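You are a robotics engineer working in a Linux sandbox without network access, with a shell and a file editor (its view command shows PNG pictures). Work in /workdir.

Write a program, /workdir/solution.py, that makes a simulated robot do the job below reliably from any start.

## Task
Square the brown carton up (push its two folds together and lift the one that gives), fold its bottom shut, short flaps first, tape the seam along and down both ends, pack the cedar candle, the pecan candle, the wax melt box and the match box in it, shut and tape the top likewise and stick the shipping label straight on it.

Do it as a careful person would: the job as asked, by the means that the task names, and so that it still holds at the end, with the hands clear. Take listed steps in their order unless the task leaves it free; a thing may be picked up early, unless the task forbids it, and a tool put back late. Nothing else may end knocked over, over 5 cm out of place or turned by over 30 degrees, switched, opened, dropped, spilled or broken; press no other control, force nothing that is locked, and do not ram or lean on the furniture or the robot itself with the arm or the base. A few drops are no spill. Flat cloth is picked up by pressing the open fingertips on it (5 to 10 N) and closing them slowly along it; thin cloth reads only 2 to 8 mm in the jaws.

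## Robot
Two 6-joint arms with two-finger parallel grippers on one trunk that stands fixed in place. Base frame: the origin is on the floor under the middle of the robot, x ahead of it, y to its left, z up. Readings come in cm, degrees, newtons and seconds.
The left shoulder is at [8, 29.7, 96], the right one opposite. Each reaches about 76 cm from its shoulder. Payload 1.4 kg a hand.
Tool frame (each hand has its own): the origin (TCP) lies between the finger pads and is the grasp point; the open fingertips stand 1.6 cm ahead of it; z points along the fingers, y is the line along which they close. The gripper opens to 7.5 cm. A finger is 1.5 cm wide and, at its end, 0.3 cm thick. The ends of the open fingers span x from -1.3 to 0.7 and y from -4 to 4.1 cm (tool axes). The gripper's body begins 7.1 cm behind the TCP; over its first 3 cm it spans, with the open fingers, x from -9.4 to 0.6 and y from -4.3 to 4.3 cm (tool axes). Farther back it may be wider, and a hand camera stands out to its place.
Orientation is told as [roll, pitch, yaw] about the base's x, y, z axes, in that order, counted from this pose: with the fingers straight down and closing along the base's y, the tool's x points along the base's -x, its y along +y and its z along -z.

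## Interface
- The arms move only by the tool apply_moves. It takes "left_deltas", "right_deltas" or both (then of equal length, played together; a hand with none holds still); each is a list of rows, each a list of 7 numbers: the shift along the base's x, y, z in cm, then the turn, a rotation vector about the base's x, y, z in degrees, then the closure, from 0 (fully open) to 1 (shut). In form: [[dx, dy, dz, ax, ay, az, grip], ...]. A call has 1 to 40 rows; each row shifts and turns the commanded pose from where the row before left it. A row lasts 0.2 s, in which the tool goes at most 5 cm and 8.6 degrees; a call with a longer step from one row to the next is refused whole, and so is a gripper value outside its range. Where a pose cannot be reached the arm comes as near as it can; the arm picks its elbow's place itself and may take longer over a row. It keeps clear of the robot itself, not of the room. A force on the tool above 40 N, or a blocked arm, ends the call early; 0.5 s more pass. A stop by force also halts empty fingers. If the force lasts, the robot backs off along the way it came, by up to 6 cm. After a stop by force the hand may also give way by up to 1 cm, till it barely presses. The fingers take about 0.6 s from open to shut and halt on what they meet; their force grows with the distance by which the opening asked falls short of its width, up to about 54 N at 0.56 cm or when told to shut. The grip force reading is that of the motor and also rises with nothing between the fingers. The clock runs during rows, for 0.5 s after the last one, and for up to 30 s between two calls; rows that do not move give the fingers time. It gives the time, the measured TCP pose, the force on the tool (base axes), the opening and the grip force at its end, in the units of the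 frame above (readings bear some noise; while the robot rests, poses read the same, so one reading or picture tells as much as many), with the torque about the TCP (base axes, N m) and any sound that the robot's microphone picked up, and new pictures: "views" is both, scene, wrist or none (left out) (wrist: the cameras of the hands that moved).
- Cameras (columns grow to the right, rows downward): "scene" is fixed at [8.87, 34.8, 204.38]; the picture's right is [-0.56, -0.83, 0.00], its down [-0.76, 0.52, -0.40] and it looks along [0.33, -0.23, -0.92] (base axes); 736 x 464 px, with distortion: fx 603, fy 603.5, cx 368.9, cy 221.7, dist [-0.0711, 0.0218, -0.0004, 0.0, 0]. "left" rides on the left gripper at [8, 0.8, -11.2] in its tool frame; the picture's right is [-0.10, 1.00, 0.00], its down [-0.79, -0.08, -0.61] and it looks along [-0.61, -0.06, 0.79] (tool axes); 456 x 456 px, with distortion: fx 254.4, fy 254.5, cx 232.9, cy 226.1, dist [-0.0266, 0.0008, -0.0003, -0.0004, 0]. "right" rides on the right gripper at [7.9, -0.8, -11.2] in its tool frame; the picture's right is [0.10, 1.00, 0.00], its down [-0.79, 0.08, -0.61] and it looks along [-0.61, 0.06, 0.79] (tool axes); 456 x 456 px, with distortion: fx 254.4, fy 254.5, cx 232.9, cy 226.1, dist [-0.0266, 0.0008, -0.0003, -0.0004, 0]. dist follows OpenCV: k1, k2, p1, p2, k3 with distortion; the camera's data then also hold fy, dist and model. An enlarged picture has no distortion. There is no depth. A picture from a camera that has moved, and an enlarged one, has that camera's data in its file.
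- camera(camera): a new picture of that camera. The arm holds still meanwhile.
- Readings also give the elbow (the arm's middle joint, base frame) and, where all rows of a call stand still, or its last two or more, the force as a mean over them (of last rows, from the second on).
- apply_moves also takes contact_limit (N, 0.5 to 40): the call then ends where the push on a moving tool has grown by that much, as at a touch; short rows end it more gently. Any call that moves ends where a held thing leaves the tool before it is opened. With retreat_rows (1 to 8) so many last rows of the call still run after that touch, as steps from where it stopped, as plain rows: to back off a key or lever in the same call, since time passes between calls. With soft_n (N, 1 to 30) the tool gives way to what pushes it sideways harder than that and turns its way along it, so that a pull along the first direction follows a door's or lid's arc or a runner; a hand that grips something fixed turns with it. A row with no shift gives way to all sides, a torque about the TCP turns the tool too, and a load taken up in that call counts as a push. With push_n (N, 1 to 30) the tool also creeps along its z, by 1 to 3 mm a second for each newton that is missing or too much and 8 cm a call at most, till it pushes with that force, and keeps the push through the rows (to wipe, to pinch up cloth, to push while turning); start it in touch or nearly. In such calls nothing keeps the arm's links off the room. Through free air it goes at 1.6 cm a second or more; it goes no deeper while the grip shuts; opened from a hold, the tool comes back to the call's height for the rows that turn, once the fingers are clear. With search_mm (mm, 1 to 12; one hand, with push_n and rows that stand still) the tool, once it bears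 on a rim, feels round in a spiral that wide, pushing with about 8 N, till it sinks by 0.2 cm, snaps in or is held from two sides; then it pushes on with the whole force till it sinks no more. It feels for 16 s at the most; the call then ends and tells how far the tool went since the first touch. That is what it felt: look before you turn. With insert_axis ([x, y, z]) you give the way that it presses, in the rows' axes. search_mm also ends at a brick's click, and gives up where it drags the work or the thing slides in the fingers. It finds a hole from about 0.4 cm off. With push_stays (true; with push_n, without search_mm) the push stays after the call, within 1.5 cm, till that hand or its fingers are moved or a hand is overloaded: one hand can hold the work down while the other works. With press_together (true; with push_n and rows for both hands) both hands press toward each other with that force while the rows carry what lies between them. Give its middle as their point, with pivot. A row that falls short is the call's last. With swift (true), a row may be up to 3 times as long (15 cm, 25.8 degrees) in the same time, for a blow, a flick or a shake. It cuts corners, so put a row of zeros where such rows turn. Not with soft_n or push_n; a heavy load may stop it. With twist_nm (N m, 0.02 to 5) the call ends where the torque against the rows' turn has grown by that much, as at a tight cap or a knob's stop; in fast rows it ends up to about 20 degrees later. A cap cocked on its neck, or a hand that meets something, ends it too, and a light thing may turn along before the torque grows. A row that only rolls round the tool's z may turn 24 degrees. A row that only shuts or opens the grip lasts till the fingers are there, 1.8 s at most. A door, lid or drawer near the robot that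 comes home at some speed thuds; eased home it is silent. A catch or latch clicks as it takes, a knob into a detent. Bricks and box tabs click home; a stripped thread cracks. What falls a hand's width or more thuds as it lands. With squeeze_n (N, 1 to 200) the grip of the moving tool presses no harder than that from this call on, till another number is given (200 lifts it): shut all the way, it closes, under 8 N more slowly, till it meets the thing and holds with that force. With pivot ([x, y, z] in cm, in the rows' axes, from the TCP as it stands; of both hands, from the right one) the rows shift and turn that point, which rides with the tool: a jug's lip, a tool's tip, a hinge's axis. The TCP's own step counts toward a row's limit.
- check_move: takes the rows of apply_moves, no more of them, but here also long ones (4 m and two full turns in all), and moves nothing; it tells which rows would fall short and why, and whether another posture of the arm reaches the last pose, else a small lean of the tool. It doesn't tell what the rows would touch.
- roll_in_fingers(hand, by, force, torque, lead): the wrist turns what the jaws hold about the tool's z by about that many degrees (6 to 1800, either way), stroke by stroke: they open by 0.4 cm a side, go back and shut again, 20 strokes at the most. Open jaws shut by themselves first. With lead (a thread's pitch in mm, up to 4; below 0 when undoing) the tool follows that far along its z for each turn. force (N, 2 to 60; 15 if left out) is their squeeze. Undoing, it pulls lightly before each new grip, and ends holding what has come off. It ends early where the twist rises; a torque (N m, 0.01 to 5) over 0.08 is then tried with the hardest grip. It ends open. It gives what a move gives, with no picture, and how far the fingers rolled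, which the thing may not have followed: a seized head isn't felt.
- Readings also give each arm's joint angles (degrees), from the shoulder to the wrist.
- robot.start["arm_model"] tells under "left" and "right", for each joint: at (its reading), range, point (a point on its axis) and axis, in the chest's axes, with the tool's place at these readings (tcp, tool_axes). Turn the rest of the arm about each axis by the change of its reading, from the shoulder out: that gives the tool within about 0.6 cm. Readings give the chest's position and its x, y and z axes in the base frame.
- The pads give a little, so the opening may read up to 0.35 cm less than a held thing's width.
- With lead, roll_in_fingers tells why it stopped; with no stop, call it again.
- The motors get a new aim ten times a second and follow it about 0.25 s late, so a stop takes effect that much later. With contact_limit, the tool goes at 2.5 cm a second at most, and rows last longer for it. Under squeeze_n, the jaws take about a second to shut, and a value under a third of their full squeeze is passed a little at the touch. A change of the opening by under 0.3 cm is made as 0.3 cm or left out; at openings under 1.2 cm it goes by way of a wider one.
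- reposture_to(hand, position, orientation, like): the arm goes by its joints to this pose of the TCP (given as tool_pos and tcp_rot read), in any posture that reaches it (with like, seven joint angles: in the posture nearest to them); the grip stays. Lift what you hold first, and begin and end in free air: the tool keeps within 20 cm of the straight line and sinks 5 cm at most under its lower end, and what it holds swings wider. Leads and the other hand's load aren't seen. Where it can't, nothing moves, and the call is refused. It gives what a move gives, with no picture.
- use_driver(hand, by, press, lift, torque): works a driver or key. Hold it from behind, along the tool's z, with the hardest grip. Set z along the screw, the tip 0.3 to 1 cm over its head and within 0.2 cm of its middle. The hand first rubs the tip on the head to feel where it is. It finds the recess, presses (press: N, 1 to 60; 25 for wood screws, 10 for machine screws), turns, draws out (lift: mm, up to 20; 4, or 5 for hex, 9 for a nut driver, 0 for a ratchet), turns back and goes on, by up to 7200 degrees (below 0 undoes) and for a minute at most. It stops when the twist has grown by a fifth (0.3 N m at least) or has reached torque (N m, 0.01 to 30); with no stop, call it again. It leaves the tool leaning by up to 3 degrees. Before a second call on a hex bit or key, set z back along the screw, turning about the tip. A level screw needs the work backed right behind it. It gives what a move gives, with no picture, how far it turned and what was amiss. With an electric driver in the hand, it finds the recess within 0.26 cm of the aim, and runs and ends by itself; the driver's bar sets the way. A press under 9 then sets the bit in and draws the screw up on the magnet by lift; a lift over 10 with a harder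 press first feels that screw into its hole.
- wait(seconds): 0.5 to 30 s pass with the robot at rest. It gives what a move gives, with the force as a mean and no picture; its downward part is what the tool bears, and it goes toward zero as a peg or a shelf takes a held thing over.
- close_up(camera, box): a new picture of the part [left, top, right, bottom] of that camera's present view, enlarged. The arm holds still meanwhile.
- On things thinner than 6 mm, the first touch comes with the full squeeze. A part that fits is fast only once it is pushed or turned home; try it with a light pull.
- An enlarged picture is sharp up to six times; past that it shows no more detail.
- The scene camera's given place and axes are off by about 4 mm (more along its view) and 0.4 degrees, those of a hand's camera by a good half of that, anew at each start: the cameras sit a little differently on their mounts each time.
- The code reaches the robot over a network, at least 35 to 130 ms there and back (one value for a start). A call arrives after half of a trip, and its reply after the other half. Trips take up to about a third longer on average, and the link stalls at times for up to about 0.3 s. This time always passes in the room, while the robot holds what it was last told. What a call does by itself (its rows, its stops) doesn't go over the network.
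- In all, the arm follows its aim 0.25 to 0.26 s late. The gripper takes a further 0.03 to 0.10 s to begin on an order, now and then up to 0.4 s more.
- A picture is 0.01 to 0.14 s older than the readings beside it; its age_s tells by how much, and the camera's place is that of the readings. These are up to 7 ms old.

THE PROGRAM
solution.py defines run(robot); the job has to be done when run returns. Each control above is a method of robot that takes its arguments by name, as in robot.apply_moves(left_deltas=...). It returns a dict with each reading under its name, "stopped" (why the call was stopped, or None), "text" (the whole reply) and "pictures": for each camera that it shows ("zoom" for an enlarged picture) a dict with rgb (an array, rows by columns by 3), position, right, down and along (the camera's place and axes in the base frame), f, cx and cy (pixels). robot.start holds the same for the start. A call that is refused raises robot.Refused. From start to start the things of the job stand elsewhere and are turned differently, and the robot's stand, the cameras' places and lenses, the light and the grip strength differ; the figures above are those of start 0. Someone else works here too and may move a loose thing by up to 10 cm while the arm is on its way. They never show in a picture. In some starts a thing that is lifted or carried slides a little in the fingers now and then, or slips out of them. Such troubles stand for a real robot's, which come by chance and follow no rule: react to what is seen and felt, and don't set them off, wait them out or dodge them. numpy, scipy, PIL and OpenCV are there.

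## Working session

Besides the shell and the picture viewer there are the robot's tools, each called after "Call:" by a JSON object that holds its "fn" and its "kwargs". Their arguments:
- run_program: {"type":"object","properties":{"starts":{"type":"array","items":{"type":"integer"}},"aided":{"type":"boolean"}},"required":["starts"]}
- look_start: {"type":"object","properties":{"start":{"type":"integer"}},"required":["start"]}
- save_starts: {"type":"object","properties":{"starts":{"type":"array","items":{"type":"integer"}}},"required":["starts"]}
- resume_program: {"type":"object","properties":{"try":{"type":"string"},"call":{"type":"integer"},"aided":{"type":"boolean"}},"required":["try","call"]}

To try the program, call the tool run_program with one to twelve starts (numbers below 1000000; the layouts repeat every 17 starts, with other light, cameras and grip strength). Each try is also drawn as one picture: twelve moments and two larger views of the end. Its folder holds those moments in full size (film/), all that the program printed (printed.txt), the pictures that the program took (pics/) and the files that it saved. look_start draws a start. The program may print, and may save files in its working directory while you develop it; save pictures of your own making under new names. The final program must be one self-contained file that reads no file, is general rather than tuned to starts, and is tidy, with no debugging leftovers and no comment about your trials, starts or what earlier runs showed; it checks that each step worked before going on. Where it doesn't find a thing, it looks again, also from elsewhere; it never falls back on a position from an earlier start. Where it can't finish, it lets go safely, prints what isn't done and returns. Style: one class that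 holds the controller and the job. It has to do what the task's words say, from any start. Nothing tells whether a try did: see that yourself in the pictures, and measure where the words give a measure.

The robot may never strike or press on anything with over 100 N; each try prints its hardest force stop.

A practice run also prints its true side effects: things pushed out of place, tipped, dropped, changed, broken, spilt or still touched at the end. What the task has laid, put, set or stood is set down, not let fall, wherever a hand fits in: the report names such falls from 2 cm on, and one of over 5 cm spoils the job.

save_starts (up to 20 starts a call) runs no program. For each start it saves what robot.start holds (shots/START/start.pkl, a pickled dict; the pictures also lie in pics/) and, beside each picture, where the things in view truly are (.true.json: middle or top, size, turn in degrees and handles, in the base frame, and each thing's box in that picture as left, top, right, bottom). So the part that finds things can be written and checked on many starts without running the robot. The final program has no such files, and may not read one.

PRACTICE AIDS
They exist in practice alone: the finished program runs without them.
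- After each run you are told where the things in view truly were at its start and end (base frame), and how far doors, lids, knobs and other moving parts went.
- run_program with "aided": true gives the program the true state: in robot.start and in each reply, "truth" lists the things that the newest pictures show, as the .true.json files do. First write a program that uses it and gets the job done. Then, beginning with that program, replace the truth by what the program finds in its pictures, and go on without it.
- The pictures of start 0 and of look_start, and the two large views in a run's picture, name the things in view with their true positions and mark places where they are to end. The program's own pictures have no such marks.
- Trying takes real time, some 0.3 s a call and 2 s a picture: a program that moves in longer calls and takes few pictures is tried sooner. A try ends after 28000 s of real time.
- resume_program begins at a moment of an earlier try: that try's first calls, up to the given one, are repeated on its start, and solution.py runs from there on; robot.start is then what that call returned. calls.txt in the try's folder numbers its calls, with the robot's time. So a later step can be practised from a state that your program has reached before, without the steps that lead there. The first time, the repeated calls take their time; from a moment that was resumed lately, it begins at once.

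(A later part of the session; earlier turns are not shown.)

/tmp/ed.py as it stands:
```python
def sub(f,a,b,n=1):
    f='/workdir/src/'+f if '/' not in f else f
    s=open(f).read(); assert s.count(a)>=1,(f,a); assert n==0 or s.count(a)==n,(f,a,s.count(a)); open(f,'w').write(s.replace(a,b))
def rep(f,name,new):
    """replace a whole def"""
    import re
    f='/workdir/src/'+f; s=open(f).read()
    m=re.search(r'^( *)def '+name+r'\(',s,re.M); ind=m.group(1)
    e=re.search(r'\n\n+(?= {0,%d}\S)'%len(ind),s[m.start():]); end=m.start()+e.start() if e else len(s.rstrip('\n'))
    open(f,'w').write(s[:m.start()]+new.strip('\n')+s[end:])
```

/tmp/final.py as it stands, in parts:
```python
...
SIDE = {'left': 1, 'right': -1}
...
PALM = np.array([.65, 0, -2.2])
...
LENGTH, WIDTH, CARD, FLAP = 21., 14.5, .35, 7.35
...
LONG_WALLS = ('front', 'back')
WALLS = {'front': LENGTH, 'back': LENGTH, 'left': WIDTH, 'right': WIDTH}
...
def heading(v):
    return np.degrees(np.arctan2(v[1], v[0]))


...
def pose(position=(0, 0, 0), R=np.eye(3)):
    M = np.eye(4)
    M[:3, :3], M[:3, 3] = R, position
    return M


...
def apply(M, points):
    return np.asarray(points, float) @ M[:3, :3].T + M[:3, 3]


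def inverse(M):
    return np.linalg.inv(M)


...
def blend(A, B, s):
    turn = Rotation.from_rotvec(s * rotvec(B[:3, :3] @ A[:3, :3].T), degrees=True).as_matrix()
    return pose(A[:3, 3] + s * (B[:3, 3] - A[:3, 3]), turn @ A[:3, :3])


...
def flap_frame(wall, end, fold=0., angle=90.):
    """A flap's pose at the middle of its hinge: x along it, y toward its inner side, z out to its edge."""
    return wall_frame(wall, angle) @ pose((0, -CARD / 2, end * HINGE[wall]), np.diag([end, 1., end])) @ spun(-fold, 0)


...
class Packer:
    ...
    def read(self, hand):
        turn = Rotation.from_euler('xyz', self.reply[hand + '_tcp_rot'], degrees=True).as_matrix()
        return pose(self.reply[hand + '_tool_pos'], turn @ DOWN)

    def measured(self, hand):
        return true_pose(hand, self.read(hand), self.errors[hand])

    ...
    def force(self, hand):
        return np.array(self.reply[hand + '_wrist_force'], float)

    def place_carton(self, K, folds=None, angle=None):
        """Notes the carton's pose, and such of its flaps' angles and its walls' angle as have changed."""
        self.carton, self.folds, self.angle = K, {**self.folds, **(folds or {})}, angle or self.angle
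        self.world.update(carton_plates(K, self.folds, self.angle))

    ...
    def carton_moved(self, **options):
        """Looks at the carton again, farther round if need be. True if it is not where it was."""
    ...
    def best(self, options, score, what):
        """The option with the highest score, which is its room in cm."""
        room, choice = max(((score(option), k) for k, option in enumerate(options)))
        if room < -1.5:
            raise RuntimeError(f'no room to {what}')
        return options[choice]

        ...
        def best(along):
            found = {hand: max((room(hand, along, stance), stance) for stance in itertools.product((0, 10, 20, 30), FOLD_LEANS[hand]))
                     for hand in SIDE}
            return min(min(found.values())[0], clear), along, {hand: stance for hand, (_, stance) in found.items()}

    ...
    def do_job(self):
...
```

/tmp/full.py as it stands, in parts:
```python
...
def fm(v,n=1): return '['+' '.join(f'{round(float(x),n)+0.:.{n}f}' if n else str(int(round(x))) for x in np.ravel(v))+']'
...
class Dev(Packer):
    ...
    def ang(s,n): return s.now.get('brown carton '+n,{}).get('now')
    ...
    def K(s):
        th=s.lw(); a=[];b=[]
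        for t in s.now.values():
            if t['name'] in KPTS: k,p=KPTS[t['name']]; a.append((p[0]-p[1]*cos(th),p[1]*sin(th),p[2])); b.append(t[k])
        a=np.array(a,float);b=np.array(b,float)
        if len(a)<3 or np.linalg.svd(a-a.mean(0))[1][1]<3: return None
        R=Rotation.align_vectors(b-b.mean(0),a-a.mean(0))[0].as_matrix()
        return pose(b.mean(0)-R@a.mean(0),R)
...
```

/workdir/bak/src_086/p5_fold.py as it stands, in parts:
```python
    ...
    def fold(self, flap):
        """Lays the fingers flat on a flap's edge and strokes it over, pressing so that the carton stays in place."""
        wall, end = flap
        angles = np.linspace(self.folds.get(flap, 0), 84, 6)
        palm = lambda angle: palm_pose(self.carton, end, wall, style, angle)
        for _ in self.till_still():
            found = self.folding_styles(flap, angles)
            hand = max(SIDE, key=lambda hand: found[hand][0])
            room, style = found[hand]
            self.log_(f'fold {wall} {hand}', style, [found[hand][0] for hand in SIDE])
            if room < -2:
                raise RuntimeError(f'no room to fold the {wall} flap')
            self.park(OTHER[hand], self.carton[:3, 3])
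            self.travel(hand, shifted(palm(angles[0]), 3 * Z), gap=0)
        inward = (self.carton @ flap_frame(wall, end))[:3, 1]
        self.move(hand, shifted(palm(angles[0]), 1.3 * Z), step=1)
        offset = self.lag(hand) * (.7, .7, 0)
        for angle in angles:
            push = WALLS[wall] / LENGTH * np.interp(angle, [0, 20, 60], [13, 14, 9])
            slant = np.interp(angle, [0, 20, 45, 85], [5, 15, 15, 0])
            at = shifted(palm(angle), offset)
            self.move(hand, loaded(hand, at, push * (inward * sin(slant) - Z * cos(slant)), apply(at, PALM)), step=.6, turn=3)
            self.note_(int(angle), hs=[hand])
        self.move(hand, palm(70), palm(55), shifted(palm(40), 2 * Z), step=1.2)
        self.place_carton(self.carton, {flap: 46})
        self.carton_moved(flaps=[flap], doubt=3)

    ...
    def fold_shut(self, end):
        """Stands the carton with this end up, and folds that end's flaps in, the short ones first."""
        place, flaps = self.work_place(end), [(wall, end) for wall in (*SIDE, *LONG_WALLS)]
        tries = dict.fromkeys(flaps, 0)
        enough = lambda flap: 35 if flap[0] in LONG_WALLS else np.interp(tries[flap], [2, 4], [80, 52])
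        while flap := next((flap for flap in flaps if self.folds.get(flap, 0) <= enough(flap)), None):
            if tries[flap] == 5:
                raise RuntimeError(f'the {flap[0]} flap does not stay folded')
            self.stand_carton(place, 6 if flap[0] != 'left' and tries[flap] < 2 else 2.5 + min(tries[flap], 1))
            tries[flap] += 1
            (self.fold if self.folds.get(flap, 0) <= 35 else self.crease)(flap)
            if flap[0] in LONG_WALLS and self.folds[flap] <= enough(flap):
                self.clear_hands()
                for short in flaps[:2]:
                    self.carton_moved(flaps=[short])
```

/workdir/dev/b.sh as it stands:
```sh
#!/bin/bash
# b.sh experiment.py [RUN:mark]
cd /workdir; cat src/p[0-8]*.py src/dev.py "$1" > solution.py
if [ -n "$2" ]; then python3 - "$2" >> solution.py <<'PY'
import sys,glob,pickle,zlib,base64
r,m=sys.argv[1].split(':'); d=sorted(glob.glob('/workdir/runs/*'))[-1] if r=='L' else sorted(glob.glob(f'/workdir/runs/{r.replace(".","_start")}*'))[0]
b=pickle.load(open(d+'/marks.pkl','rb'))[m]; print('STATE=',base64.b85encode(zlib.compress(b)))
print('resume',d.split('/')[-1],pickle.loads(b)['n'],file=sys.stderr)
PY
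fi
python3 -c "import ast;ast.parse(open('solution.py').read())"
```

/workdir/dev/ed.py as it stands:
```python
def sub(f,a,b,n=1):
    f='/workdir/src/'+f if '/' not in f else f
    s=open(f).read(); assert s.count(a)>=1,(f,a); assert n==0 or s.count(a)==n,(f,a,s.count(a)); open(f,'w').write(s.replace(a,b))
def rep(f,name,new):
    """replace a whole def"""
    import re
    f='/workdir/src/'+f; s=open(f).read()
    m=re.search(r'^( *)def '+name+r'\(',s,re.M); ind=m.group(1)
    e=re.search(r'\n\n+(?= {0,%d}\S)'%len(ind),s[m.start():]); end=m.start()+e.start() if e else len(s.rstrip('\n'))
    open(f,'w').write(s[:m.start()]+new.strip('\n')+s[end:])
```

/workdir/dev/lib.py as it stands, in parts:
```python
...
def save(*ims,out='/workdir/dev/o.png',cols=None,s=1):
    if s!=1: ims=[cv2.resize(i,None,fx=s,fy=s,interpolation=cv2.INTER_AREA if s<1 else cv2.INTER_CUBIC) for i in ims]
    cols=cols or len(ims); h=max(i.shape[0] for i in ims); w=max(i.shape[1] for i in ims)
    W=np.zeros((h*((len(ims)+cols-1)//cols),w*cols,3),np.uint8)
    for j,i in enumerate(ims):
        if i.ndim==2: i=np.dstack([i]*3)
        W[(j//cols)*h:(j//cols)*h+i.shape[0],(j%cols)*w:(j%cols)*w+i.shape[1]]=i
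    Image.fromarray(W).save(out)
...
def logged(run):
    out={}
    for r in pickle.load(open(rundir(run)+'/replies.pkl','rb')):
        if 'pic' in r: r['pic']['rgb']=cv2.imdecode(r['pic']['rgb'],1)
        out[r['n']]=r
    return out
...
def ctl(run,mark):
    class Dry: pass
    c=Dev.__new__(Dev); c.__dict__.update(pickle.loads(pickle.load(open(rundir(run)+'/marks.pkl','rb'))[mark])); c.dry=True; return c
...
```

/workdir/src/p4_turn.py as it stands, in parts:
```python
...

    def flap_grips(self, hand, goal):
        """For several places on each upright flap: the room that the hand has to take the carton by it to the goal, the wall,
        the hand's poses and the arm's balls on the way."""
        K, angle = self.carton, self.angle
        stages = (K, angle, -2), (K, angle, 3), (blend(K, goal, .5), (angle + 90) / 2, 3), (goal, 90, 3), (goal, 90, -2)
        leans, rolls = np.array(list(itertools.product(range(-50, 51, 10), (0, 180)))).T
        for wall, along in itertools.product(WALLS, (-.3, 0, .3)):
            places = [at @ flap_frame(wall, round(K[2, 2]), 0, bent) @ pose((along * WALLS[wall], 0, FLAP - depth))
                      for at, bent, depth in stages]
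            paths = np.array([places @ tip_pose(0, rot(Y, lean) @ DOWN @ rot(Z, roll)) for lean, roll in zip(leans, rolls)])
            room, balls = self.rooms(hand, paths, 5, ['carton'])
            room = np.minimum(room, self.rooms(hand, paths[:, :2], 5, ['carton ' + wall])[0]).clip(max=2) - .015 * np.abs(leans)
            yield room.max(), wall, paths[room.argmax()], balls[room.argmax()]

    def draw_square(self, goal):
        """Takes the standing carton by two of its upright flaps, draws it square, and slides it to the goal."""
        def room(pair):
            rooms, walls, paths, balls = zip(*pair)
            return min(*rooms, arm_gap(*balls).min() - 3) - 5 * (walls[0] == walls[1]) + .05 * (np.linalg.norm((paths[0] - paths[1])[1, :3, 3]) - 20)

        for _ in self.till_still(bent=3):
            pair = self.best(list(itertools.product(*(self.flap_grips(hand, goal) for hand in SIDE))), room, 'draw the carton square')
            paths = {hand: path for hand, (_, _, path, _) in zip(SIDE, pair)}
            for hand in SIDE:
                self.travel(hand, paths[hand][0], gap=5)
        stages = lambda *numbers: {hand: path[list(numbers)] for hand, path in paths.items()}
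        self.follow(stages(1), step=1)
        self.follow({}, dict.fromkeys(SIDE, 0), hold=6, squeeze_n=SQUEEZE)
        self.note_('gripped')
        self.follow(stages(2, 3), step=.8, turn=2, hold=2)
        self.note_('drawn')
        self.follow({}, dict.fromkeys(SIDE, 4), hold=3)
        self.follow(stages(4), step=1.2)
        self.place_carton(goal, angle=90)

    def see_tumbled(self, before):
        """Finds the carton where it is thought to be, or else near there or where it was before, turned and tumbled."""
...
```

```bash
cd /workdir; grep -a "PIC\|<fold back\|<fold front" runs/087_start177/printed.txt | head -4 | cut -c1-120; python3 - <<'E'
exec(open('dev/lib.py').read())
L=logged('087.177'); c=ctl('086.177','s9'); log=open('runs/087_start177/printed.txt').read()
for m in list(re.finditer(r'<fold (back|front) (\w+): ([^>]*)> #(\d+)',log))[:3]:
    w,h,n=m.group(1),m.group(2),int(m.group(4)); K=L[n]['st']['K']; F=K@flap_frame(w,1); print(w,h,n)
    for k in range(n+1,n+6):
        c.reply=L[k]; M=inverse(F)@c.measured(h); c.now={t['name']:t for t in L[k]['truth']}; T=c.K()
        print('  ',fm(apply(M,PALM)),fm(F[:3,:3].T@c.force(h),0),c.ang(w+' top flap'),'Ky',round(apply(inverse(F),T[:3,3])[1],1),'tum',round(heading((T[2,2],T[2,1]))))
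n=min(n for n in L if 'pic' in L[n]); save(L[n]['pic']['rgb'])
E
```

```text
PIC 503
<fold back left: [0 0 5 5 0] 1.1 0.9> #535 saw q0.95/1 bt3 err[1.0 -0.4 0.1]-0,-1 | bb90 lb90 x41
<fold front left: [0 180 5 5 0] 1.1 1.0> #574 saw q0.94/1 bt3 err[0.9 -0.4 0.1]-0,-0 | fb90
<fold back left: [0 0 5 5 0] 1.1 0.9> #584 saw q0.95/1 bt3 err[0.9 -0.4 0.1]-0,-0 | bb90
back left 535
   [-0.5 0.2 8.7] [0 0 2] 5.0 Ky 6.5 tum 0
   [-0.3 0.0 6.8] [-1 0 12] 9.6 Ky 6.5 tum 0
   [-0.4 -1.2 6.7] [0 2 11] 2.8 Ky 6.4 tum -1
   [-0.4 -2.7 6.6] [-1 1 12] 2.8 Ky 6.0 tum -5
   [-0.3 -1.8 8.1] [-1 0 -2] 5.1 Ky 6.5 tum 0
front left 574
   [0.1 -0.2 9.1] [0 0 2] -1.4 Ky 8.3 tum 0
   [0.0 0.0 7.0] [-1 2 12] -4.5 Ky 8.3 tum 1
   [0.0 -1.6 6.9] [-1 1 12] -4.5 Ky 7.7 tum 6
   [-0.1 -3.3 6.6] [0 0 12] -4.5 Ky 7.1 tum 11
   [0.0 -1.9 8.4] [0 -4 -2] -0.6 Ky 8.3 tum 0
back left 584
   [-0.1 0.3 8.7] [0 0 1] 4.9 Ky 6.6 tum 0
   [-0.1 0.0 6.8] [0 -2 13] 8.7 Ky 6.6 tum 0
   [-0.1 -1.4 6.7] [-1 2 12] 2.8 Ky 6.4 tum -2
   [-0.1 -3.0 6.6] [1 2 12] 2.8 Ky 5.9 tum -7
   [-0.1 -1.9 8.3] [0 -1 -2] 5.0 Ky 6.6 tum 0
```

View /workdir/dev/o.png

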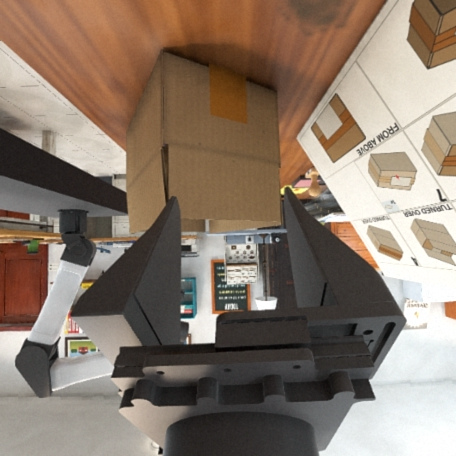

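```bash
cd /workdir; cp bak/src_086/p5_fold.py src/; python3 - <<'E'
exec(open('dev/ed.py').read())
sub('p5_fold.py','''            slant = np.interp(angle, [0, 20, 45, 85], [5, 15, 15, 0])
''','''            slant = np.interp(angle, [-10, 0, 20, 45, 85], [13, 5, 15, 15, 0])
''')
sub('p5_fold.py','''                for short in flaps[:2]:
                    self.carton_moved(flaps=[short])''','''                for short in flaps[:2]:
                    self.carton_moved(flaps=[short])
            elif self.folds[flap] < 15 and all(self.folds.get(long, 0) < 20 for long in flaps[2:]):
                # A long flap that leans inward bars the short ones' way.
                self.draw_square(self.carton, 20 + 3 * tries[flap])
                self.place_carton(self.carton, dict.fromkeys(flaps[2:], -5))
                self.see_tumbled(self.carton)''')
sub('p4_turn.py','def flap_grips(self, hand, goal):','def flap_grips(self, hand, goal, spread):')
sub('p4_turn.py','''        stages = (K, angle, -2), (K, angle, 3), (blend(K, goal, .5), (angle + 90) / 2, 3), (goal, 90, 3), (goal, 90, -2)
''','''        stages = ((K, angle, 0, -2), (K, angle, 0, 3), (blend(K, goal, .5), (angle + 90) / 2, spread, 3),
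                  (goal, 90, spread / 5, 3), (goal, 90, spread / 5, -2))
''')
sub('p4_turn.py','''itertools.product(WALLS, (-.3, 0, .3)):
            places = [at @ flap_frame(wall, round(K[2, 2]), 0, bent) @ pose((along * WALLS[wall], 0, FLAP - depth))
                      for at, bent, depth in stages]''','''itertools.product(LONG_WALLS if spread else WALLS, (-.3, 0, .3)):
            places = [at @ flap_frame(wall, round(K[2, 2]), -out, bent) @ pose((along * WALLS[wall], 0, FLAP - depth))
                      for at, bent, out, depth in stages]''')
sub('p4_turn.py','''    def draw_square(self, goal):
        """Takes the standing carton by two of its upright flaps, draws it square, and slides it to the goal."""''','''    def draw_square(self, goal, spread=0):
        """Takes the standing carton by two of its upright flaps, draws it square, and slides it to the goal.

        Spread: by how many degrees it bends the two long flaps outward meanwhile.
        """''')
sub('p4_turn.py','''            pair = self.best(list(itertools.product(*(self.flap_grips(hand, goal) for hand in SIDE))), room, 'draw the carton square')
''','''            pairs = itertools.product(*(self.flap_grips(hand, goal, spread) for hand in SIDE))
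            pair = self.best(list(pairs), room, 'draw the carton square')
''')
E
cat > dev/e_flare.py <<'E'
QUIET=True
def experiment(c):
    c.stop=10; c.patience=1
    if c.dry: c.draw_square(c.carton,23)
    c.do_job()
E
dev/b.sh dev/e_flare.py 086.177:s9; python3 dev/dry.py 177 -v | cut -c1-300 | head -5
```

```text
<draw the carton square: [] 0.8> <work on the carton: [45.0 -1.0 81.3]41 2.5> <hold: [0.0 0.0 2.0]0 2.0> <pinch: [32 60 60 40 0 0] > <skew: [] 24.8> <fold left left: [-4 150 5 20 0] 0.6 0.6> <crease left: [4 7 -25 180] 0.9 -58.1> <fold right right: [0 0 5 12 0] 0.2 1.1> <crease right: [-4 0 0 0] 0.7
@s10=586 t971 The carton is packed, taped and labelled.
s10=586/971 real 21
504:l:carton back 1=-0.3 r:carton front 1=-0.3 | 505:l:carton back 1=-0.8 r:carton front 1=-0.5 | 516:l:carton left=-0.8 r:carton right=-0.5 l:carton left 1=-1.0 r:carton right 1=-0.5 l:carton back 1=-0.4 | 517:l:carton back 1=-0.1 l:carton left=-0.7 l:carton left 1=-1.2 r:carton right=0.1 r:carton resume 086_start177 500
```

```bash
cd /workdir && cat dev/e_flare.py && ls && ls runs 2>/dev/null | tail -20; wc -l src/*.py solution.py
```

```text
QUIET=True
def experiment(c):
    c.stop=10; c.patience=1
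    if c.dry: c.draw_square(c.carton,23)
    c.do_job()
bak
dev
pics
runs
shots
solution.py
src
start0
085_start149
085_start150
085_start151
085_start152
085_start154
085_start155
085_start157
086_start170
086_start171
086_start172
086_start173
086_start174
086_start175
086_start176
086_start177
086_start180
086_start182
086_start184
086_start186
087_start177
   161 src/dev.py
   532 src/p0_geom.py
   367 src/p0_vis.py
   247 src/p1_ctl.py
   284 src/p2_see.py
   226 src/p3_open.py
   174 src/p4_turn.py
    97 src/p5_fold.py
   237 src/p6_gun.py
   206 src/p7_pack.py
   156 src/p8_job.py
  2693 solution.py
  5380 total
```

Call:
{"fn": "resume_program", "kwargs": {"try": "086_start177", "call": 500, "aided": true}}

```text
start 177: the program ran to its end; ended at 1283 s after 133 calls; force stops 0; side effects: none; picture: runs/088_start177/film.png
truly, at the start (base frame, cm): brown carton middle [38.0, 6.0, 76.2], turned -72.0 degrees; cedar candle middle [52.5, 34.5, 78.3], turned -90.0 degrees; brown carton inside top [33.8, 4.7, 83.6], turned -72.0 degrees; pecan candle middle [44.7, 25.5, 78.3], turned -90.0 degrees; wax melt box middle [52.7, 25.5, 77.8], turned -90.0 degrees; match box middle [44.5, 34.6, 77.5], turned -90.0 degrees; shipping label middle [40.5, -33.5, 83.5], turned -77.0 degrees; brown carton front bottom flap middle [29.7, 3.3, 76.2], turned to 0.0 degrees (shut 90.0, open 0.0); brown carton left bottom flap middle [29.1, 6.6, 76.8], turned to 0.0 degrees (shut 90.0, open 0.0); brown carton back bottom flap middle [34.2, -10.4, 77.1], turned to 0.0 degrees (shut 90.0, open 0.0); brown carton left wall middle [37.0, 9.1, 76.8], turned to 2.0 degrees (shut 90.0, open 0.0); brown carton back wall middle [42.5, -7.8, 77.1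], turned to 178.0 degrees (shut 90.0, open 0.0); teal t-shirt middle [39.1, 68.9, 79.1], its own corners (two of the hem, then the upper outer ends) [[35.9, 67.8, 76.9], [38.5, 67.1, 76.1], [44.9, 60.3, 76.1], [36.4, 78.9, 76.2]], the middle of its top edge [43.5, 70.6, 76.2], 21% lying open; brown carton left top flap middle [45.0, 11.7, 76.8], turned to 0.0 degrees (shut 90.0, open 0.0); brown carton front top flap middle [46.4, 8.7, 76.2], turned to 0.0 degrees (shut 90.0, open 0.0); brown carton back top flap middle [50.8, -5.1, 77.1], turned to 0.0 degrees (shut 90.0, open 0.0)
truly, at the end (base frame, cm): brown carton middle [47.6, -6.9, 81.2], turned -142.0 degrees; cedar candle middle [47.4, -3.4, 78.5], turned 11.0 degrees; pecan candle middle [41.9, -3.6, 78.5], turned -117.0 degrees; shipping label middle [40.5, -33.5, 83.5], turned -77.0 degrees; brown carton back top flap middle [40.0, 2.6, 88.8], turned to 47.8 degrees (shut 90.0, open 0.0); brown carton front top flap middle [45.9, -4.8, 88.8], turned to 47.3 degrees (shut 90.0, open 0.0); brown carton right top flap middle [37.4, -5.3, 86.1], turned to 87.3 degrees (shut 90.0, open 0.0); brown carton left top flap middle [48.5, 3.1, 86.0], turned to 88.7 degrees (shut 90.0, open 0.0); brown carton back wall middle [38.3, 4.7, 81.2], turned to 90.8 degrees (shut 90.0, open 0.0); brown carton right wall middle [34.5, -7.6, 81.2], turned to 89.2 degrees (shut 90.0, open 0.0); brown carton right bottom flap middle [37.4, -5.3, 76.5], turned to 89.7 degrees (shut 90.0, open 0.0); brown carton front bottom flap middle [45.3, -4.0, 76.2], turned to 90.0 degrees (shut 90.0, open 0.0); brown carton left wall middle [51.4, 5.4, 81.2], turned to 89.2 degrees (shut 90.0, open 0.0); brown carton left bottom flap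 middle [48.5, 3.1, 76.5], turned to 89.7 degrees (shut 90.0, open 0.0); label feeder middle [43.0, -32.9, 79.7], turned -77.0 degrees; leaflet middle [70.5, 10.4, 89.3], turned -91.0 degrees
truly, parts that move: brown carton front bottom flap turns from 90 (shut) to 0 (open) degrees: 0 at the start, 0 to 90 on the way, 90 at the end; brown carton left bottom flap turns from 90 (shut) to 0 (open) degrees: 0 at the start, 0 to 89.7 on the way, 89.7 at the end; brown carton back bottom flap turns from 90 (shut) to 0 (open) degrees: 0 at the start, 0 to 90 on the way, 90 at the end; brown carton left wall turns from 90 (shut) to 0 (open) degrees: 2 at the start, 2 to 89.2 on the way, 89.2 at the end; brown carton back wall turns from 90 (shut) to 0 (open) degrees: 178 at the start, 90.8 to 178 on the way, 90.8 at the end; brown carton left top flap turns from 90 (shut) to 0 (open) degrees: 0 at the start, -1.4 to 162 on the way, 88.7 at the end; brown carton front top flap turns from 90 (shut) to 0 (open) degrees: 0 at the start, -5.3 to 90.3 on the way, 47.3 at the end; brown carton back top flap turns from 90 (shut) to 0 (open) degrees: 0 at the start, -9.2 to 90.3 on the way, 47.8 at the end
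s10=633/1282 real 371
```

```bash
cd /workdir && cut -c1-220 runs/088_start177/log.txt | head -90; cat runs/088_start177/printed.txt | head -20
```

```text
<work on the carton: [45.0 -1.0 81.3]41 2.5> <hold: [0.0 0.0 2.0]0 2.0> <pinch: [32 60 60 40 0 0] > #504 saw q0.87/1  err[1.0 -0.4 0.0]-0,0 | fb90 lb90
<skew: [] 2.8> #514 saw q0.93/1  err[0.9 -0.4 0.0]0,-0 | K[44.2 -0.8 81.2] x42
<fold left left: [-4 150 5 20 0] 0.6 0.6> #517 saw q0.95/1  err[0.9 -0.4 0.1]-0,-0 | bt5 fb90 K[44.2 -0.9 81.2]
<flap: [29 1] 4.7 5.0> #526 saw q0.94/1  err[0.9 -0.4 0.0]-0,-0 | bb90 K[41.5 -3.8 81.2] x40
<draw the carton square: [] 0.6> #532 saw q0.79/3  err[1.0 -0.4 0.0]0,-0 | 
#538 saw q0.79/1  err[0.9 -0.4 0.0]-0,-1 | bt-5 ft-5 K[41.7 -3.7 81.2] x42
<hold: [0.0 0.0 2.0]0 2.0> <pinch: [32 60 60 40 0 0] > #546 saw q0.90/1  err[0.8 -0.3 0.0]-0,-1 | rb90
<skew: [] 2.5> #556 saw q0.87/1  err[0.9 -0.4 0.0]0,-0 | K[43.9 -0.8 81.2] x41
<fold left right: [-2 150 5 20 0] 0.6 0.7> #560 saw q0.90/1  err[0.9 -0.4 0.1]-0,0 | bt-5 fb90 ft-5 K[43.9 -0.9 81.2]
<flap: [55 17] 5.4 4.5> #569 saw q0.90/1 lt55 err[0.9 -0.3 0.0]-0,0 | bb90 lt55 K[44.2 -0.6 81.2]
<crease left: [4 7 -25 180] 0.9 -59.1> #575 saw q0.83/2 lt55 err[0.9 -0.2 0.0]1,2 | 
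#583 saw q0.87/2  err[0.9 -0.2 0.0]1,2 | lt89 K[44.0 -0.7 81.2] x39
<fold right right: [0 0 5 12 0] 0.2 1.1> #586 saw q0.89/1  err[1.0 -0.3 0.0]-0,1 | rb90
<flap: [49 40] 4.6 4.6> #595 saw q0.89/1 rt49 err[1.0 -0.3 0.0]-0,0 | rt51 K[43.4 -1.1 81.2] x40
<crease right: [4 0 0 180] 0.5 1.5> #599 saw q0.88/2 rt49 err[1.0 -0.4 0.0]-0,0 | 
#607 saw q0.82/2  err[1.1 -0.4 0.0]0,1 | rt85 K[43.3 -1.3 81.2] x39
<fold front right: [-6 300 5 5 0] 0.2 0.2> #610 saw q0.88/1  err[1.0 -0.3 0.1]-0,0 | 
<flap: [48 15] 4.8 4.3> #619 saw q0.91/1 ft48 err[1.0 -0.3 0.0]0,-0 | bb90 ft47 rt86 K[43.2 -1.3 81.2]
<fold back left: [6 60 5 5 0] -0.1 -0.2> #624 saw q0.90/1 ft48 err[1.0 -0.3 0.1]-0,-0 | 
<flap: [47 -8] 6.0 4.3> #633 saw q0.98/1 ft48 bt47 err[1.0 -0.3 0.0]-1,-0 | bt48 fb90 rt87 K[42.9 -1.1 81.2] x38

@s10=633 t1282 The carton is packed, taped and labelled.
s10=633/1282 real 371
```

```bash
cd /workdir && cat src/p5_fold.py src/p8_job.py
```

```text
    # ---- folding the flaps

    def folding_styles(self, flap, angles):
        """For each hand: how much room it has to take this flap through these angles, and in which style."""
        (wall, end), K = flap, self.carton
        half, name = WALLS[wall] / 2 - 2, f'carton {wall} {end}'
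        styles = np.array(list(itertools.product(np.linspace(-half, half, 7), range(0, 360, 10), (0, 5, 10), (5, 12, 20), (-20, 0, 20))))
        styles = styles[np.abs(cos(styles[:, 1])) > .45]
        paths = np.stack([palm_pose(K, end, wall, styles, angle) for angle in (angles[0], *angles)], 1)
        paths[:, 0, 2, 3] += 3
        touched = [carton_plates(K, {flap: angle})[name] for angle in (angles[0], *angles)]
        cost = np.abs(styles - (0, 0, 3, 8, 0)) @ (.04, 0, .03, .02, .01) + .6 * sin(styles[:, 1]) ** 2
        scores = {hand: np.minimum(self.rooms(hand, paths, 0, [name], touched, 6)[0], 1.2) - cost for hand in SIDE}
        return {hand: (score.max(), styles[score.argmax()]) for hand, score in scores.items()}

    def fold(self, flap):
        """Lays the fingers flat on a flap's edge and strokes it over, pressing so that the carton stays in place."""
        wall, end = flap
        angles = np.linspace(self.folds.get(flap, 0), 84, 6)
        palm = lambda angle: palm_pose(self.carton, end, wall, style, angle)
        for _ in self.till_still():
            found = self.folding_styles(flap, angles)
            hand = max(SIDE, key=lambda hand: found[hand][0])
            room, style = found[hand]
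            self.log_(f'fold {wall} {hand}', style, [found[hand][0] for hand in SIDE])
            if room < -2:
                raise RuntimeError(f'no room to fold the {wall} flap')
            self.park(OTHER[hand], self.carton[:3, 3])
            self.travel(hand, shifted(palm(angles[0]), 3 * Z), gap=0)
        inward = (self.carton @ flap_frame(wall, end))[:3, 1]
        self.move(hand, shifted(palm(angles[0]), 1.3 * Z), step=1)
        offset = self.lag(hand) * (.7, .7, 0)
        for angle in angles:
            push = WALLS[wall] / LENGTH * np.interp(angle, [0, 20, 60], [13, 14, 9])
            slant = np.interp(angle, [-10, 0, 20, 45, 85], [13, 5, 15, 15, 0])
            at = shifted(palm(angle), offset)
            self.move(hand, loaded(hand, at, push * (inward * sin(slant) - Z * cos(slant)), apply(at, PALM)), step=.6, turn=3)
            self.note_(int(angle), hs=[hand])
        self.move(hand, palm(70), palm(55), shifted(palm(40), 2 * Z), step=1.2)
        self.place_carton(self.carton, {flap: 46})
        self.carton_moved(flaps=[flap], doubt=3)

    def crease(self, flap):
        """Pinches a half-folded flap against the inside of its wall, so that it springs back no farther than level."""
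        styles = np.array(list(itertools.product(range(-4, 5), range(-35, 36, 7), (-45, -35, -25, -12, 0, 12, 25), (0, 180))))
        for _ in self.till_still():
            paths = [creasing_path(self.carton, flap, style) for style in styles]
            scores = {hand: np.minimum(self.rooms(hand, paths, 4, ('carton left', 'carton right'))[0], 2)
                      - np.abs(styles) @ (.03, .015, .007, 0) for hand in SIDE}
            hand = max(SIDE, key=lambda hand: scores[hand].max() + .3 * (hand == flap[0]))
            if scores[hand].max() < -2:
                raise RuntimeError(f'no room to crease the {flap[0]} flap')
            above, near, *down, pinched = paths[scores[hand].argmax()]
            self.log_(f'crease {hand}', styles[scores[hand].argmax()], [scores[hand].max() for hand in SIDE])
            self.park(OTHER[hand], self.carton[:3, 3])
            self.travel(hand, above, gap=6)
        self.move(hand, near, step=1.5)
        lag = self.lag(hand)
        for part in down[1:-1], down[-1:]:
            self.move(hand, *(loaded(hand, shifted(M, lag), -5 * Z) for M in part), step=.8)
            # Fingers that sink past the flap's edge would catch behind it.
            lag[2] += np.clip(apply(part[-1], FINGERTIP)[2] - self.tip(hand)[2] - .3, 0, 1.5)
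        self.note_('astride', hs=[hand])
        creased = self.tip(hand)[2] < apply(pinched, FINGERTIP)[2] + 2
        if creased:
            any(self.move(hand, loaded(hand, shifted(pinched, lag), -5 * Z), gap=0, step=.3, hold=5, squeeze_n=25) for _ in range(3))
            self.note_('pinched', hs=[hand])
            creased = .55 < self.gap(hand) < 2.2
        self.move(hand, shifted(down[-1], lag), gap=6, step=.4)
        self.move(hand, *down[-2::-1], above, step=1.5)
        if creased:
            self.place_carton(self.carton, {flap: 90})
        else:
            self.park(hand, self.carton[:3, 3])
        self.carton_moved(flaps=[flap] * (not creased), doubt=3)

    def fold_shut(self, end):
        """Stands the carton with this end up, and folds that end's flaps in, the short ones first."""
        place, flaps = self.work_place(end), [(wall, end) for wall in (*SIDE, *LONG_WALLS)]
        tries = dict.fromkeys(flaps, 0)
        enough = lambda flap: 35 if flap[0] in LONG_WALLS else np.interp(tries[flap], [2, 4], [80, 52])
        while flap := next((flap for flap in flaps if self.folds.get(flap, 0) <= enough(flap)), None):
            if tries[flap] == 5:
                raise RuntimeError(f'the {flap[0]} flap does not stay folded')
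            self.stand_carton(place, 6 if flap[0] != 'left' and tries[flap] < 2 else 2.5 + min(tries[flap], 1))
            tries[flap] += 1
            (self.fold if self.folds.get(flap, 0) <= 35 else self.crease)(flap)
            if flap[0] in LONG_WALLS and self.folds[flap] <= enough(flap):
                self.clear_hands()
                for short in flaps[:2]:
                    self.carton_moved(flaps=[short])
            elif self.folds[flap] < 15 and all(self.folds.get(long, 0) < 20 for long in flaps[2:]):
                # A long flap that leans inward bars the short ones' way.
                self.draw_square(self.carton, 20 + 3 * tries[flap])
                self.place_carton(self.carton, dict.fromkeys(flaps[2:], -5))
                self.see_tumbled(self.carton)

    # ---- labelling

    def label_spot(self):
        """Where the label goes: lengthwise on the carton's top, a little beside the seam."""
        return seam_frame(self.carton, 1) @ pose((0, LABEL_ASIDE, .1))

    def take_label(self):
        """Pinches the end of the label that juts out of the feeder, and lifts it off. Style: the fingers' dip, roll and turn."""
        def pinch(style, along=0., up=0.):
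            return label_end(self.label @ pose((along, 0, up)), style[0]) @ label_grip(*style[1:])

        def room(style):
            taking = self.room('right', [pinch(style, -2, 3), pinch(style, -1.2), pinch(style), pinch(style, 3, 13)], 3.5, ('arm', 'feeder'))
            laying = self.room('right', [label_end(self.label_spot(), LABEL_DIP, a) @ label_grip(*style[1:]) for a in (50, 5)], 0, ('arm', 'carton'))
            return min(1.2, taking, laying) - ((style[0] - 20) / 28) ** 3 - .05 * style[1] - .005 * abs(style[2])

        styles = list(itertools.product(range(25, 56, 5), (1, -1), (-50, -35, -20, 0, 20, 35, 50)))
        style, before = self.best(styles, room, 'take the label'), self.label
        self.travel('right', pinch(style, -2, 3), gap=3.5)
        if not self.see_label(self.picture('scene', box_corners(before, (18, 18, 1)))):
            self.seek('right', self.see_label, [before[:3, 3]] * 2, 'label', 36)
            self.travel('right', pinch(style, -2, 3), gap=3.5)
        if steps_between(before, self.label, 1.5, 8) > 1:
            raise RuntimeError('the label has been moved')
        self.move('right', pinch(style, -1.2 - 1.5 * cos(2 * style[0]).clip(0), 2))
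        self.reach('right', pinch(style, -1.2 - 1.5 * cos(2 * style[0]).clip(0)))
        self.reach('right', pinch(style))
        self.note_('round', hs=['right'], p=self.label[:3, 3])
        for gap in (2, 0):
            self.move('right', shifted(self.aim['right'], (1 - cos(style[0])) * Z), gap=gap, step=.3, hold=3, squeeze_n=200)
            self.note_('shut', hs=['right'], p=self.label[:3, 3])
        self.move('right', pinch(style, 0, 3), pinch(style, 1.5, 7), pinch(style, 3, 13), step=.8)
        self.label_hold = style[1:]
        self.load['right'] = moved_balls(inverse(label_grip(*style[1:])), np.insert(hanging_label(LABEL_DROOP + 10), 3, 1, axis=1))

    def see_label_held(self):
        """Sees how the label hangs from the fingers. Gives the hand's pose in the frame of its pinched end."""
        M, picture = self.measured('right'), self.picture('scene', box_corners(pose(self.tip('right')), (14, 14, 6)))
        shape = lambda p: apply(M @ inverse(label_grip(*self.label_hold, p[:3])), hanging_label(LABEL_DROOP + p[3]))
        fits = [fit_outline(picture, outline, shape, vec(.6, .6, 8, 8)) for outline in blobs(picture, 'white')]
        fits = [p[:3] for p, misfit in sorted(fits, key=lambda fit: fit[1]) if misfit < .2 and np.abs(p[:2]).max() < 3]
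        face = np.concatenate(np.linspace(*np.split(shape(np.zeros(4)), 2), 12)[1:-1])
        white = seen_at(picture, colour_masks(picture, 'white')[0].astype(np.uint8), face).mean()
        self.log_('held', 100 * white, fits[0] if fits else [])
        if not fits and white < .5:
            self.label_hold, self.load['right'] = None, NO_LOAD
            raise RuntimeError('the label is not in the hand')
        return label_grip(*self.label_hold, *fits[:1])

    def dabbing_pose(self, style, along, aside, height, push=0.):
        """The left hand's command for its shut fingertips over the label. Style: their roll, and their lean along and across it."""
        spot = self.label_spot()
        M = spot @ tip_pose(vec(along, aside, height), rot(Y, style[1]) @ rot(X, -style[2]) @ rot(Z, style[0]) @ DOWN)
        return loaded('left', M, -push * Z) if push else M

    def dabbing_style(self, alongs, asides):
        places = list(itertools.product(alongs, asides, (0, 3)))
        room = lambda style: self.room('left', [self.dabbing_pose(style, *place) for place in places], 0, ['carton'])
        return self.best(list(itertools.product(range(0, 360, 45), (0, 15, 30), (0, 15, 30))),
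                         lambda style: min(4, room(style)) - .02 * sum(style[1:]), 'press the label on')

    def lay_label(self):
        """Sets the label's far end on the carton, swings it down, and pins it while the right fingers slide out from under it."""
        if self.label_hold is None:
            self.stand_carton(self.work_place(1), 5)
            self.park('left', self.carton[:3, 3])
            self.take_label()
        for _ in self.till_still():
            self.travel('right', shifted(label_end(self.label_spot(), LABEL_DIP, 45), 4 * Z) @ label_grip(*self.label_hold))
        grip = self.see_label_held()
        laying = lambda raised, *step: label_end(self.label_spot() @ pose(step), LABEL_DIP, raised) @ grip
        for raised, up in (45, 2), (43, 0), (30, 0), (17, 0), (6, 0):
            self.reach('right', laying(raised, 0, 0, up), .5)
        self.label_hold, self.load['right'] = None, NO_LOAD
        try:
            style = self.dabbing_style([3.5], [0])
            self.travel('left', self.dabbing_pose(style, 3.5, 0, 2.5), gap=0)
            self.move('left', self.dabbing_pose(style, 3.5, 0, 0), self.dabbing_pose(style, 3.5, 0, 0, DAB), step=.7)
        except RuntimeError as trouble:
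            print(f'The label is let go unpinned: {trouble}.')
        self.note_('pinned')
        self.move('right', shifted(self.aim['right'], .4 * Z), gap=1.5, hold=3)
        self.move('right', laying(6, -4, 0, .5), step=.4)
        self.note_('out')
        self.move('left', self.measured('left'), shifted(self.measured('left'), 3 * Z), step=1)

    def press_label(self):
        """Dabs the label down all over, and sees that it lies flat and straight."""
        self.park('right', self.carton[:3, 3])
        style = self.dabbing_style((-5, 5), (-2.4, 2.4))
        for lane, aside in enumerate((0, 2.4, -2.4)):
            alongs = np.linspace(4.8, -4.8, 7) * (-1) ** lane
            for _ in self.till_still():
                self.travel('left', self.dabbing_pose(style, alongs[0], aside, 3), gap=0)
            dabs = [self.dabbing_pose(style, along, aside, *stage) for along in alongs
                    for stage in ((2, 0), (2, 0), (0, 0), (0, DAB), (0, DAB), (0, 0), (2, 0))]
            self.move('left', *(shifted(M, self.lag('left') * (.5, .5, 0)) for M in dabs), step=1.2)
        self.park('left', self.carton[:3, 3])
        self.carton_moved()
        spot = self.label_spot()
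        M = self.spot_label(self.picture('scene', box_corners(spot, (14, 12, 1))), spot, 4)
        self.log_('label lies', [] if M is None else inverse(spot) @ M, 0)
        if (M is None or abs(wrap(heading(M[:, 0]) - heading(spot[:, 0]), 180)) > 6) and not self.dry:
            raise RuntimeError('the label does not lie straight on the carton')

    # ---- the job

    def clear_hands(self):
        for hand in sorted(SIDE, key=lambda hand: -self.tip(hand)[2]):
            self.park(hand, None if self.carton is None else self.carton[:3, 3])

    def recover(self):
        """Stops pressing, puts down what the left hand holds, takes the hands away and looks at the carton."""
        self.aim = {hand: self.measured(hand) for hand in SIDE}
        self.follow({hand: [self.aim[hand]] for hand in SIDE}, step=1)
        if self.held:
            self.park('right', self.carton[:3, 3])
        if self.held in ITEMS:
            self.put_aside(self.held, self.items[self.held])
        elif self.held:
            self.lay_gun(self.gun)
        self.clear_hands()
        if self.carton is not None:
            self.see_tumbled(self.carton)

    def attempt(self, what, step, *arguments):
        """Whether the step went through."""
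        try:
            step(*arguments)
        except Exception as trouble:
            self.trouble_(trouble)
            print(f'Could not {what}: {trouble}.')
            return False
        return True

    def do_job(self):
        steps = [('find the carton', self.get_bearings), ('find the other things', self.survey),
                 ('square the carton up', self.square_up),
                 ('fold the bottom shut', self.fold_shut, -1), ('tape the bottom', self.tape_shut, -1),
                 *((f'pack the {name}', self.pack, name) for name in ITEMS),
                 ('fold the top shut', self.fold_shut, 1), ('tape the top', self.tape_shut, 1),
                 ('put the tape gun back', self.put_gun_back),
                 ('lay the label on', self.lay_label), ('press the label on', self.press_label)]
        for done, step in enumerate(steps):
            if self.skip_(done): continue
            for self.setbacks in range(ATTEMPTS):
                if self.attempt(*step):
                    break
                self.attempt('clear the hands', self.recover)
            else:
                self.attempt('put the tape gun back', self.put_gun_back)
                print('Not done:', ', '.join(what for what, *_ in steps[done:]))
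                return
            self.done_(done)
        print('The carton is packed, taped and labelled.')
```

```bash
cd /workdir && for s in 172 175 180 174 182; do echo == $s; grep -an -i "leant\|blocked\|can't take" runs/086_start$s/log.txt | cut -c1-420; done; ls runs/086_start180 | head -20; grep -an "leant" runs/085_start*/log.txt | cut -c1-260
```

```text
== 172
59:  #328 NOTE the left forearm leant on something, up to 5 N 
== 175
57:  #323 NOTE the left forearm leant on something, up to 5 N 
58:  #324 NOTE the left forearm leant on something, up to 5 N 
63:  #340 NOTE the left forearm leant on something, up to 7 N 
64:  #341 NOTE the left forearm leant on something, up to 5 N 
== 180
59:  #344 NOTE the left forearm leant on something, up to 6 N 
75:  #452 NOTE the left forearm leant on something, up to 4 N 
86:  #508 STOP in row 6 (left hand): the arm was blocked (forearm on something outside); the 
87:  #508 NOTE the left forearm leant on something, up to 12 N 
== 174
114:@s6=515 t1036   #523 STOP  [('left ', "row 6 (row 6: the arm can't take that pose from this posture; short by 0.5 cm and 0.0 degrees)")]
== 182
74:  #436 STOP  [('left ', "row 1 (row 1: the arm can't take that pose from this posture; short by 0.0 cm and 4.0 degrees)")]
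calls.txt
film
film.png
log.txt
marks.pkl
pics
printed.txt
replies.pkl
solution.py
runs/085_start145/log.txt:102:<skew: [] 0.5>   #588 NOTE the left forearm leant on something, up to 7 N 
runs/085_start151/log.txt:69:  #391 NOTE the left forearm leant on something, up to 4 N 
runs/085_start152/log.txt:62:  #357 NOTE the left forearm leant on something, up to 4 N 
```

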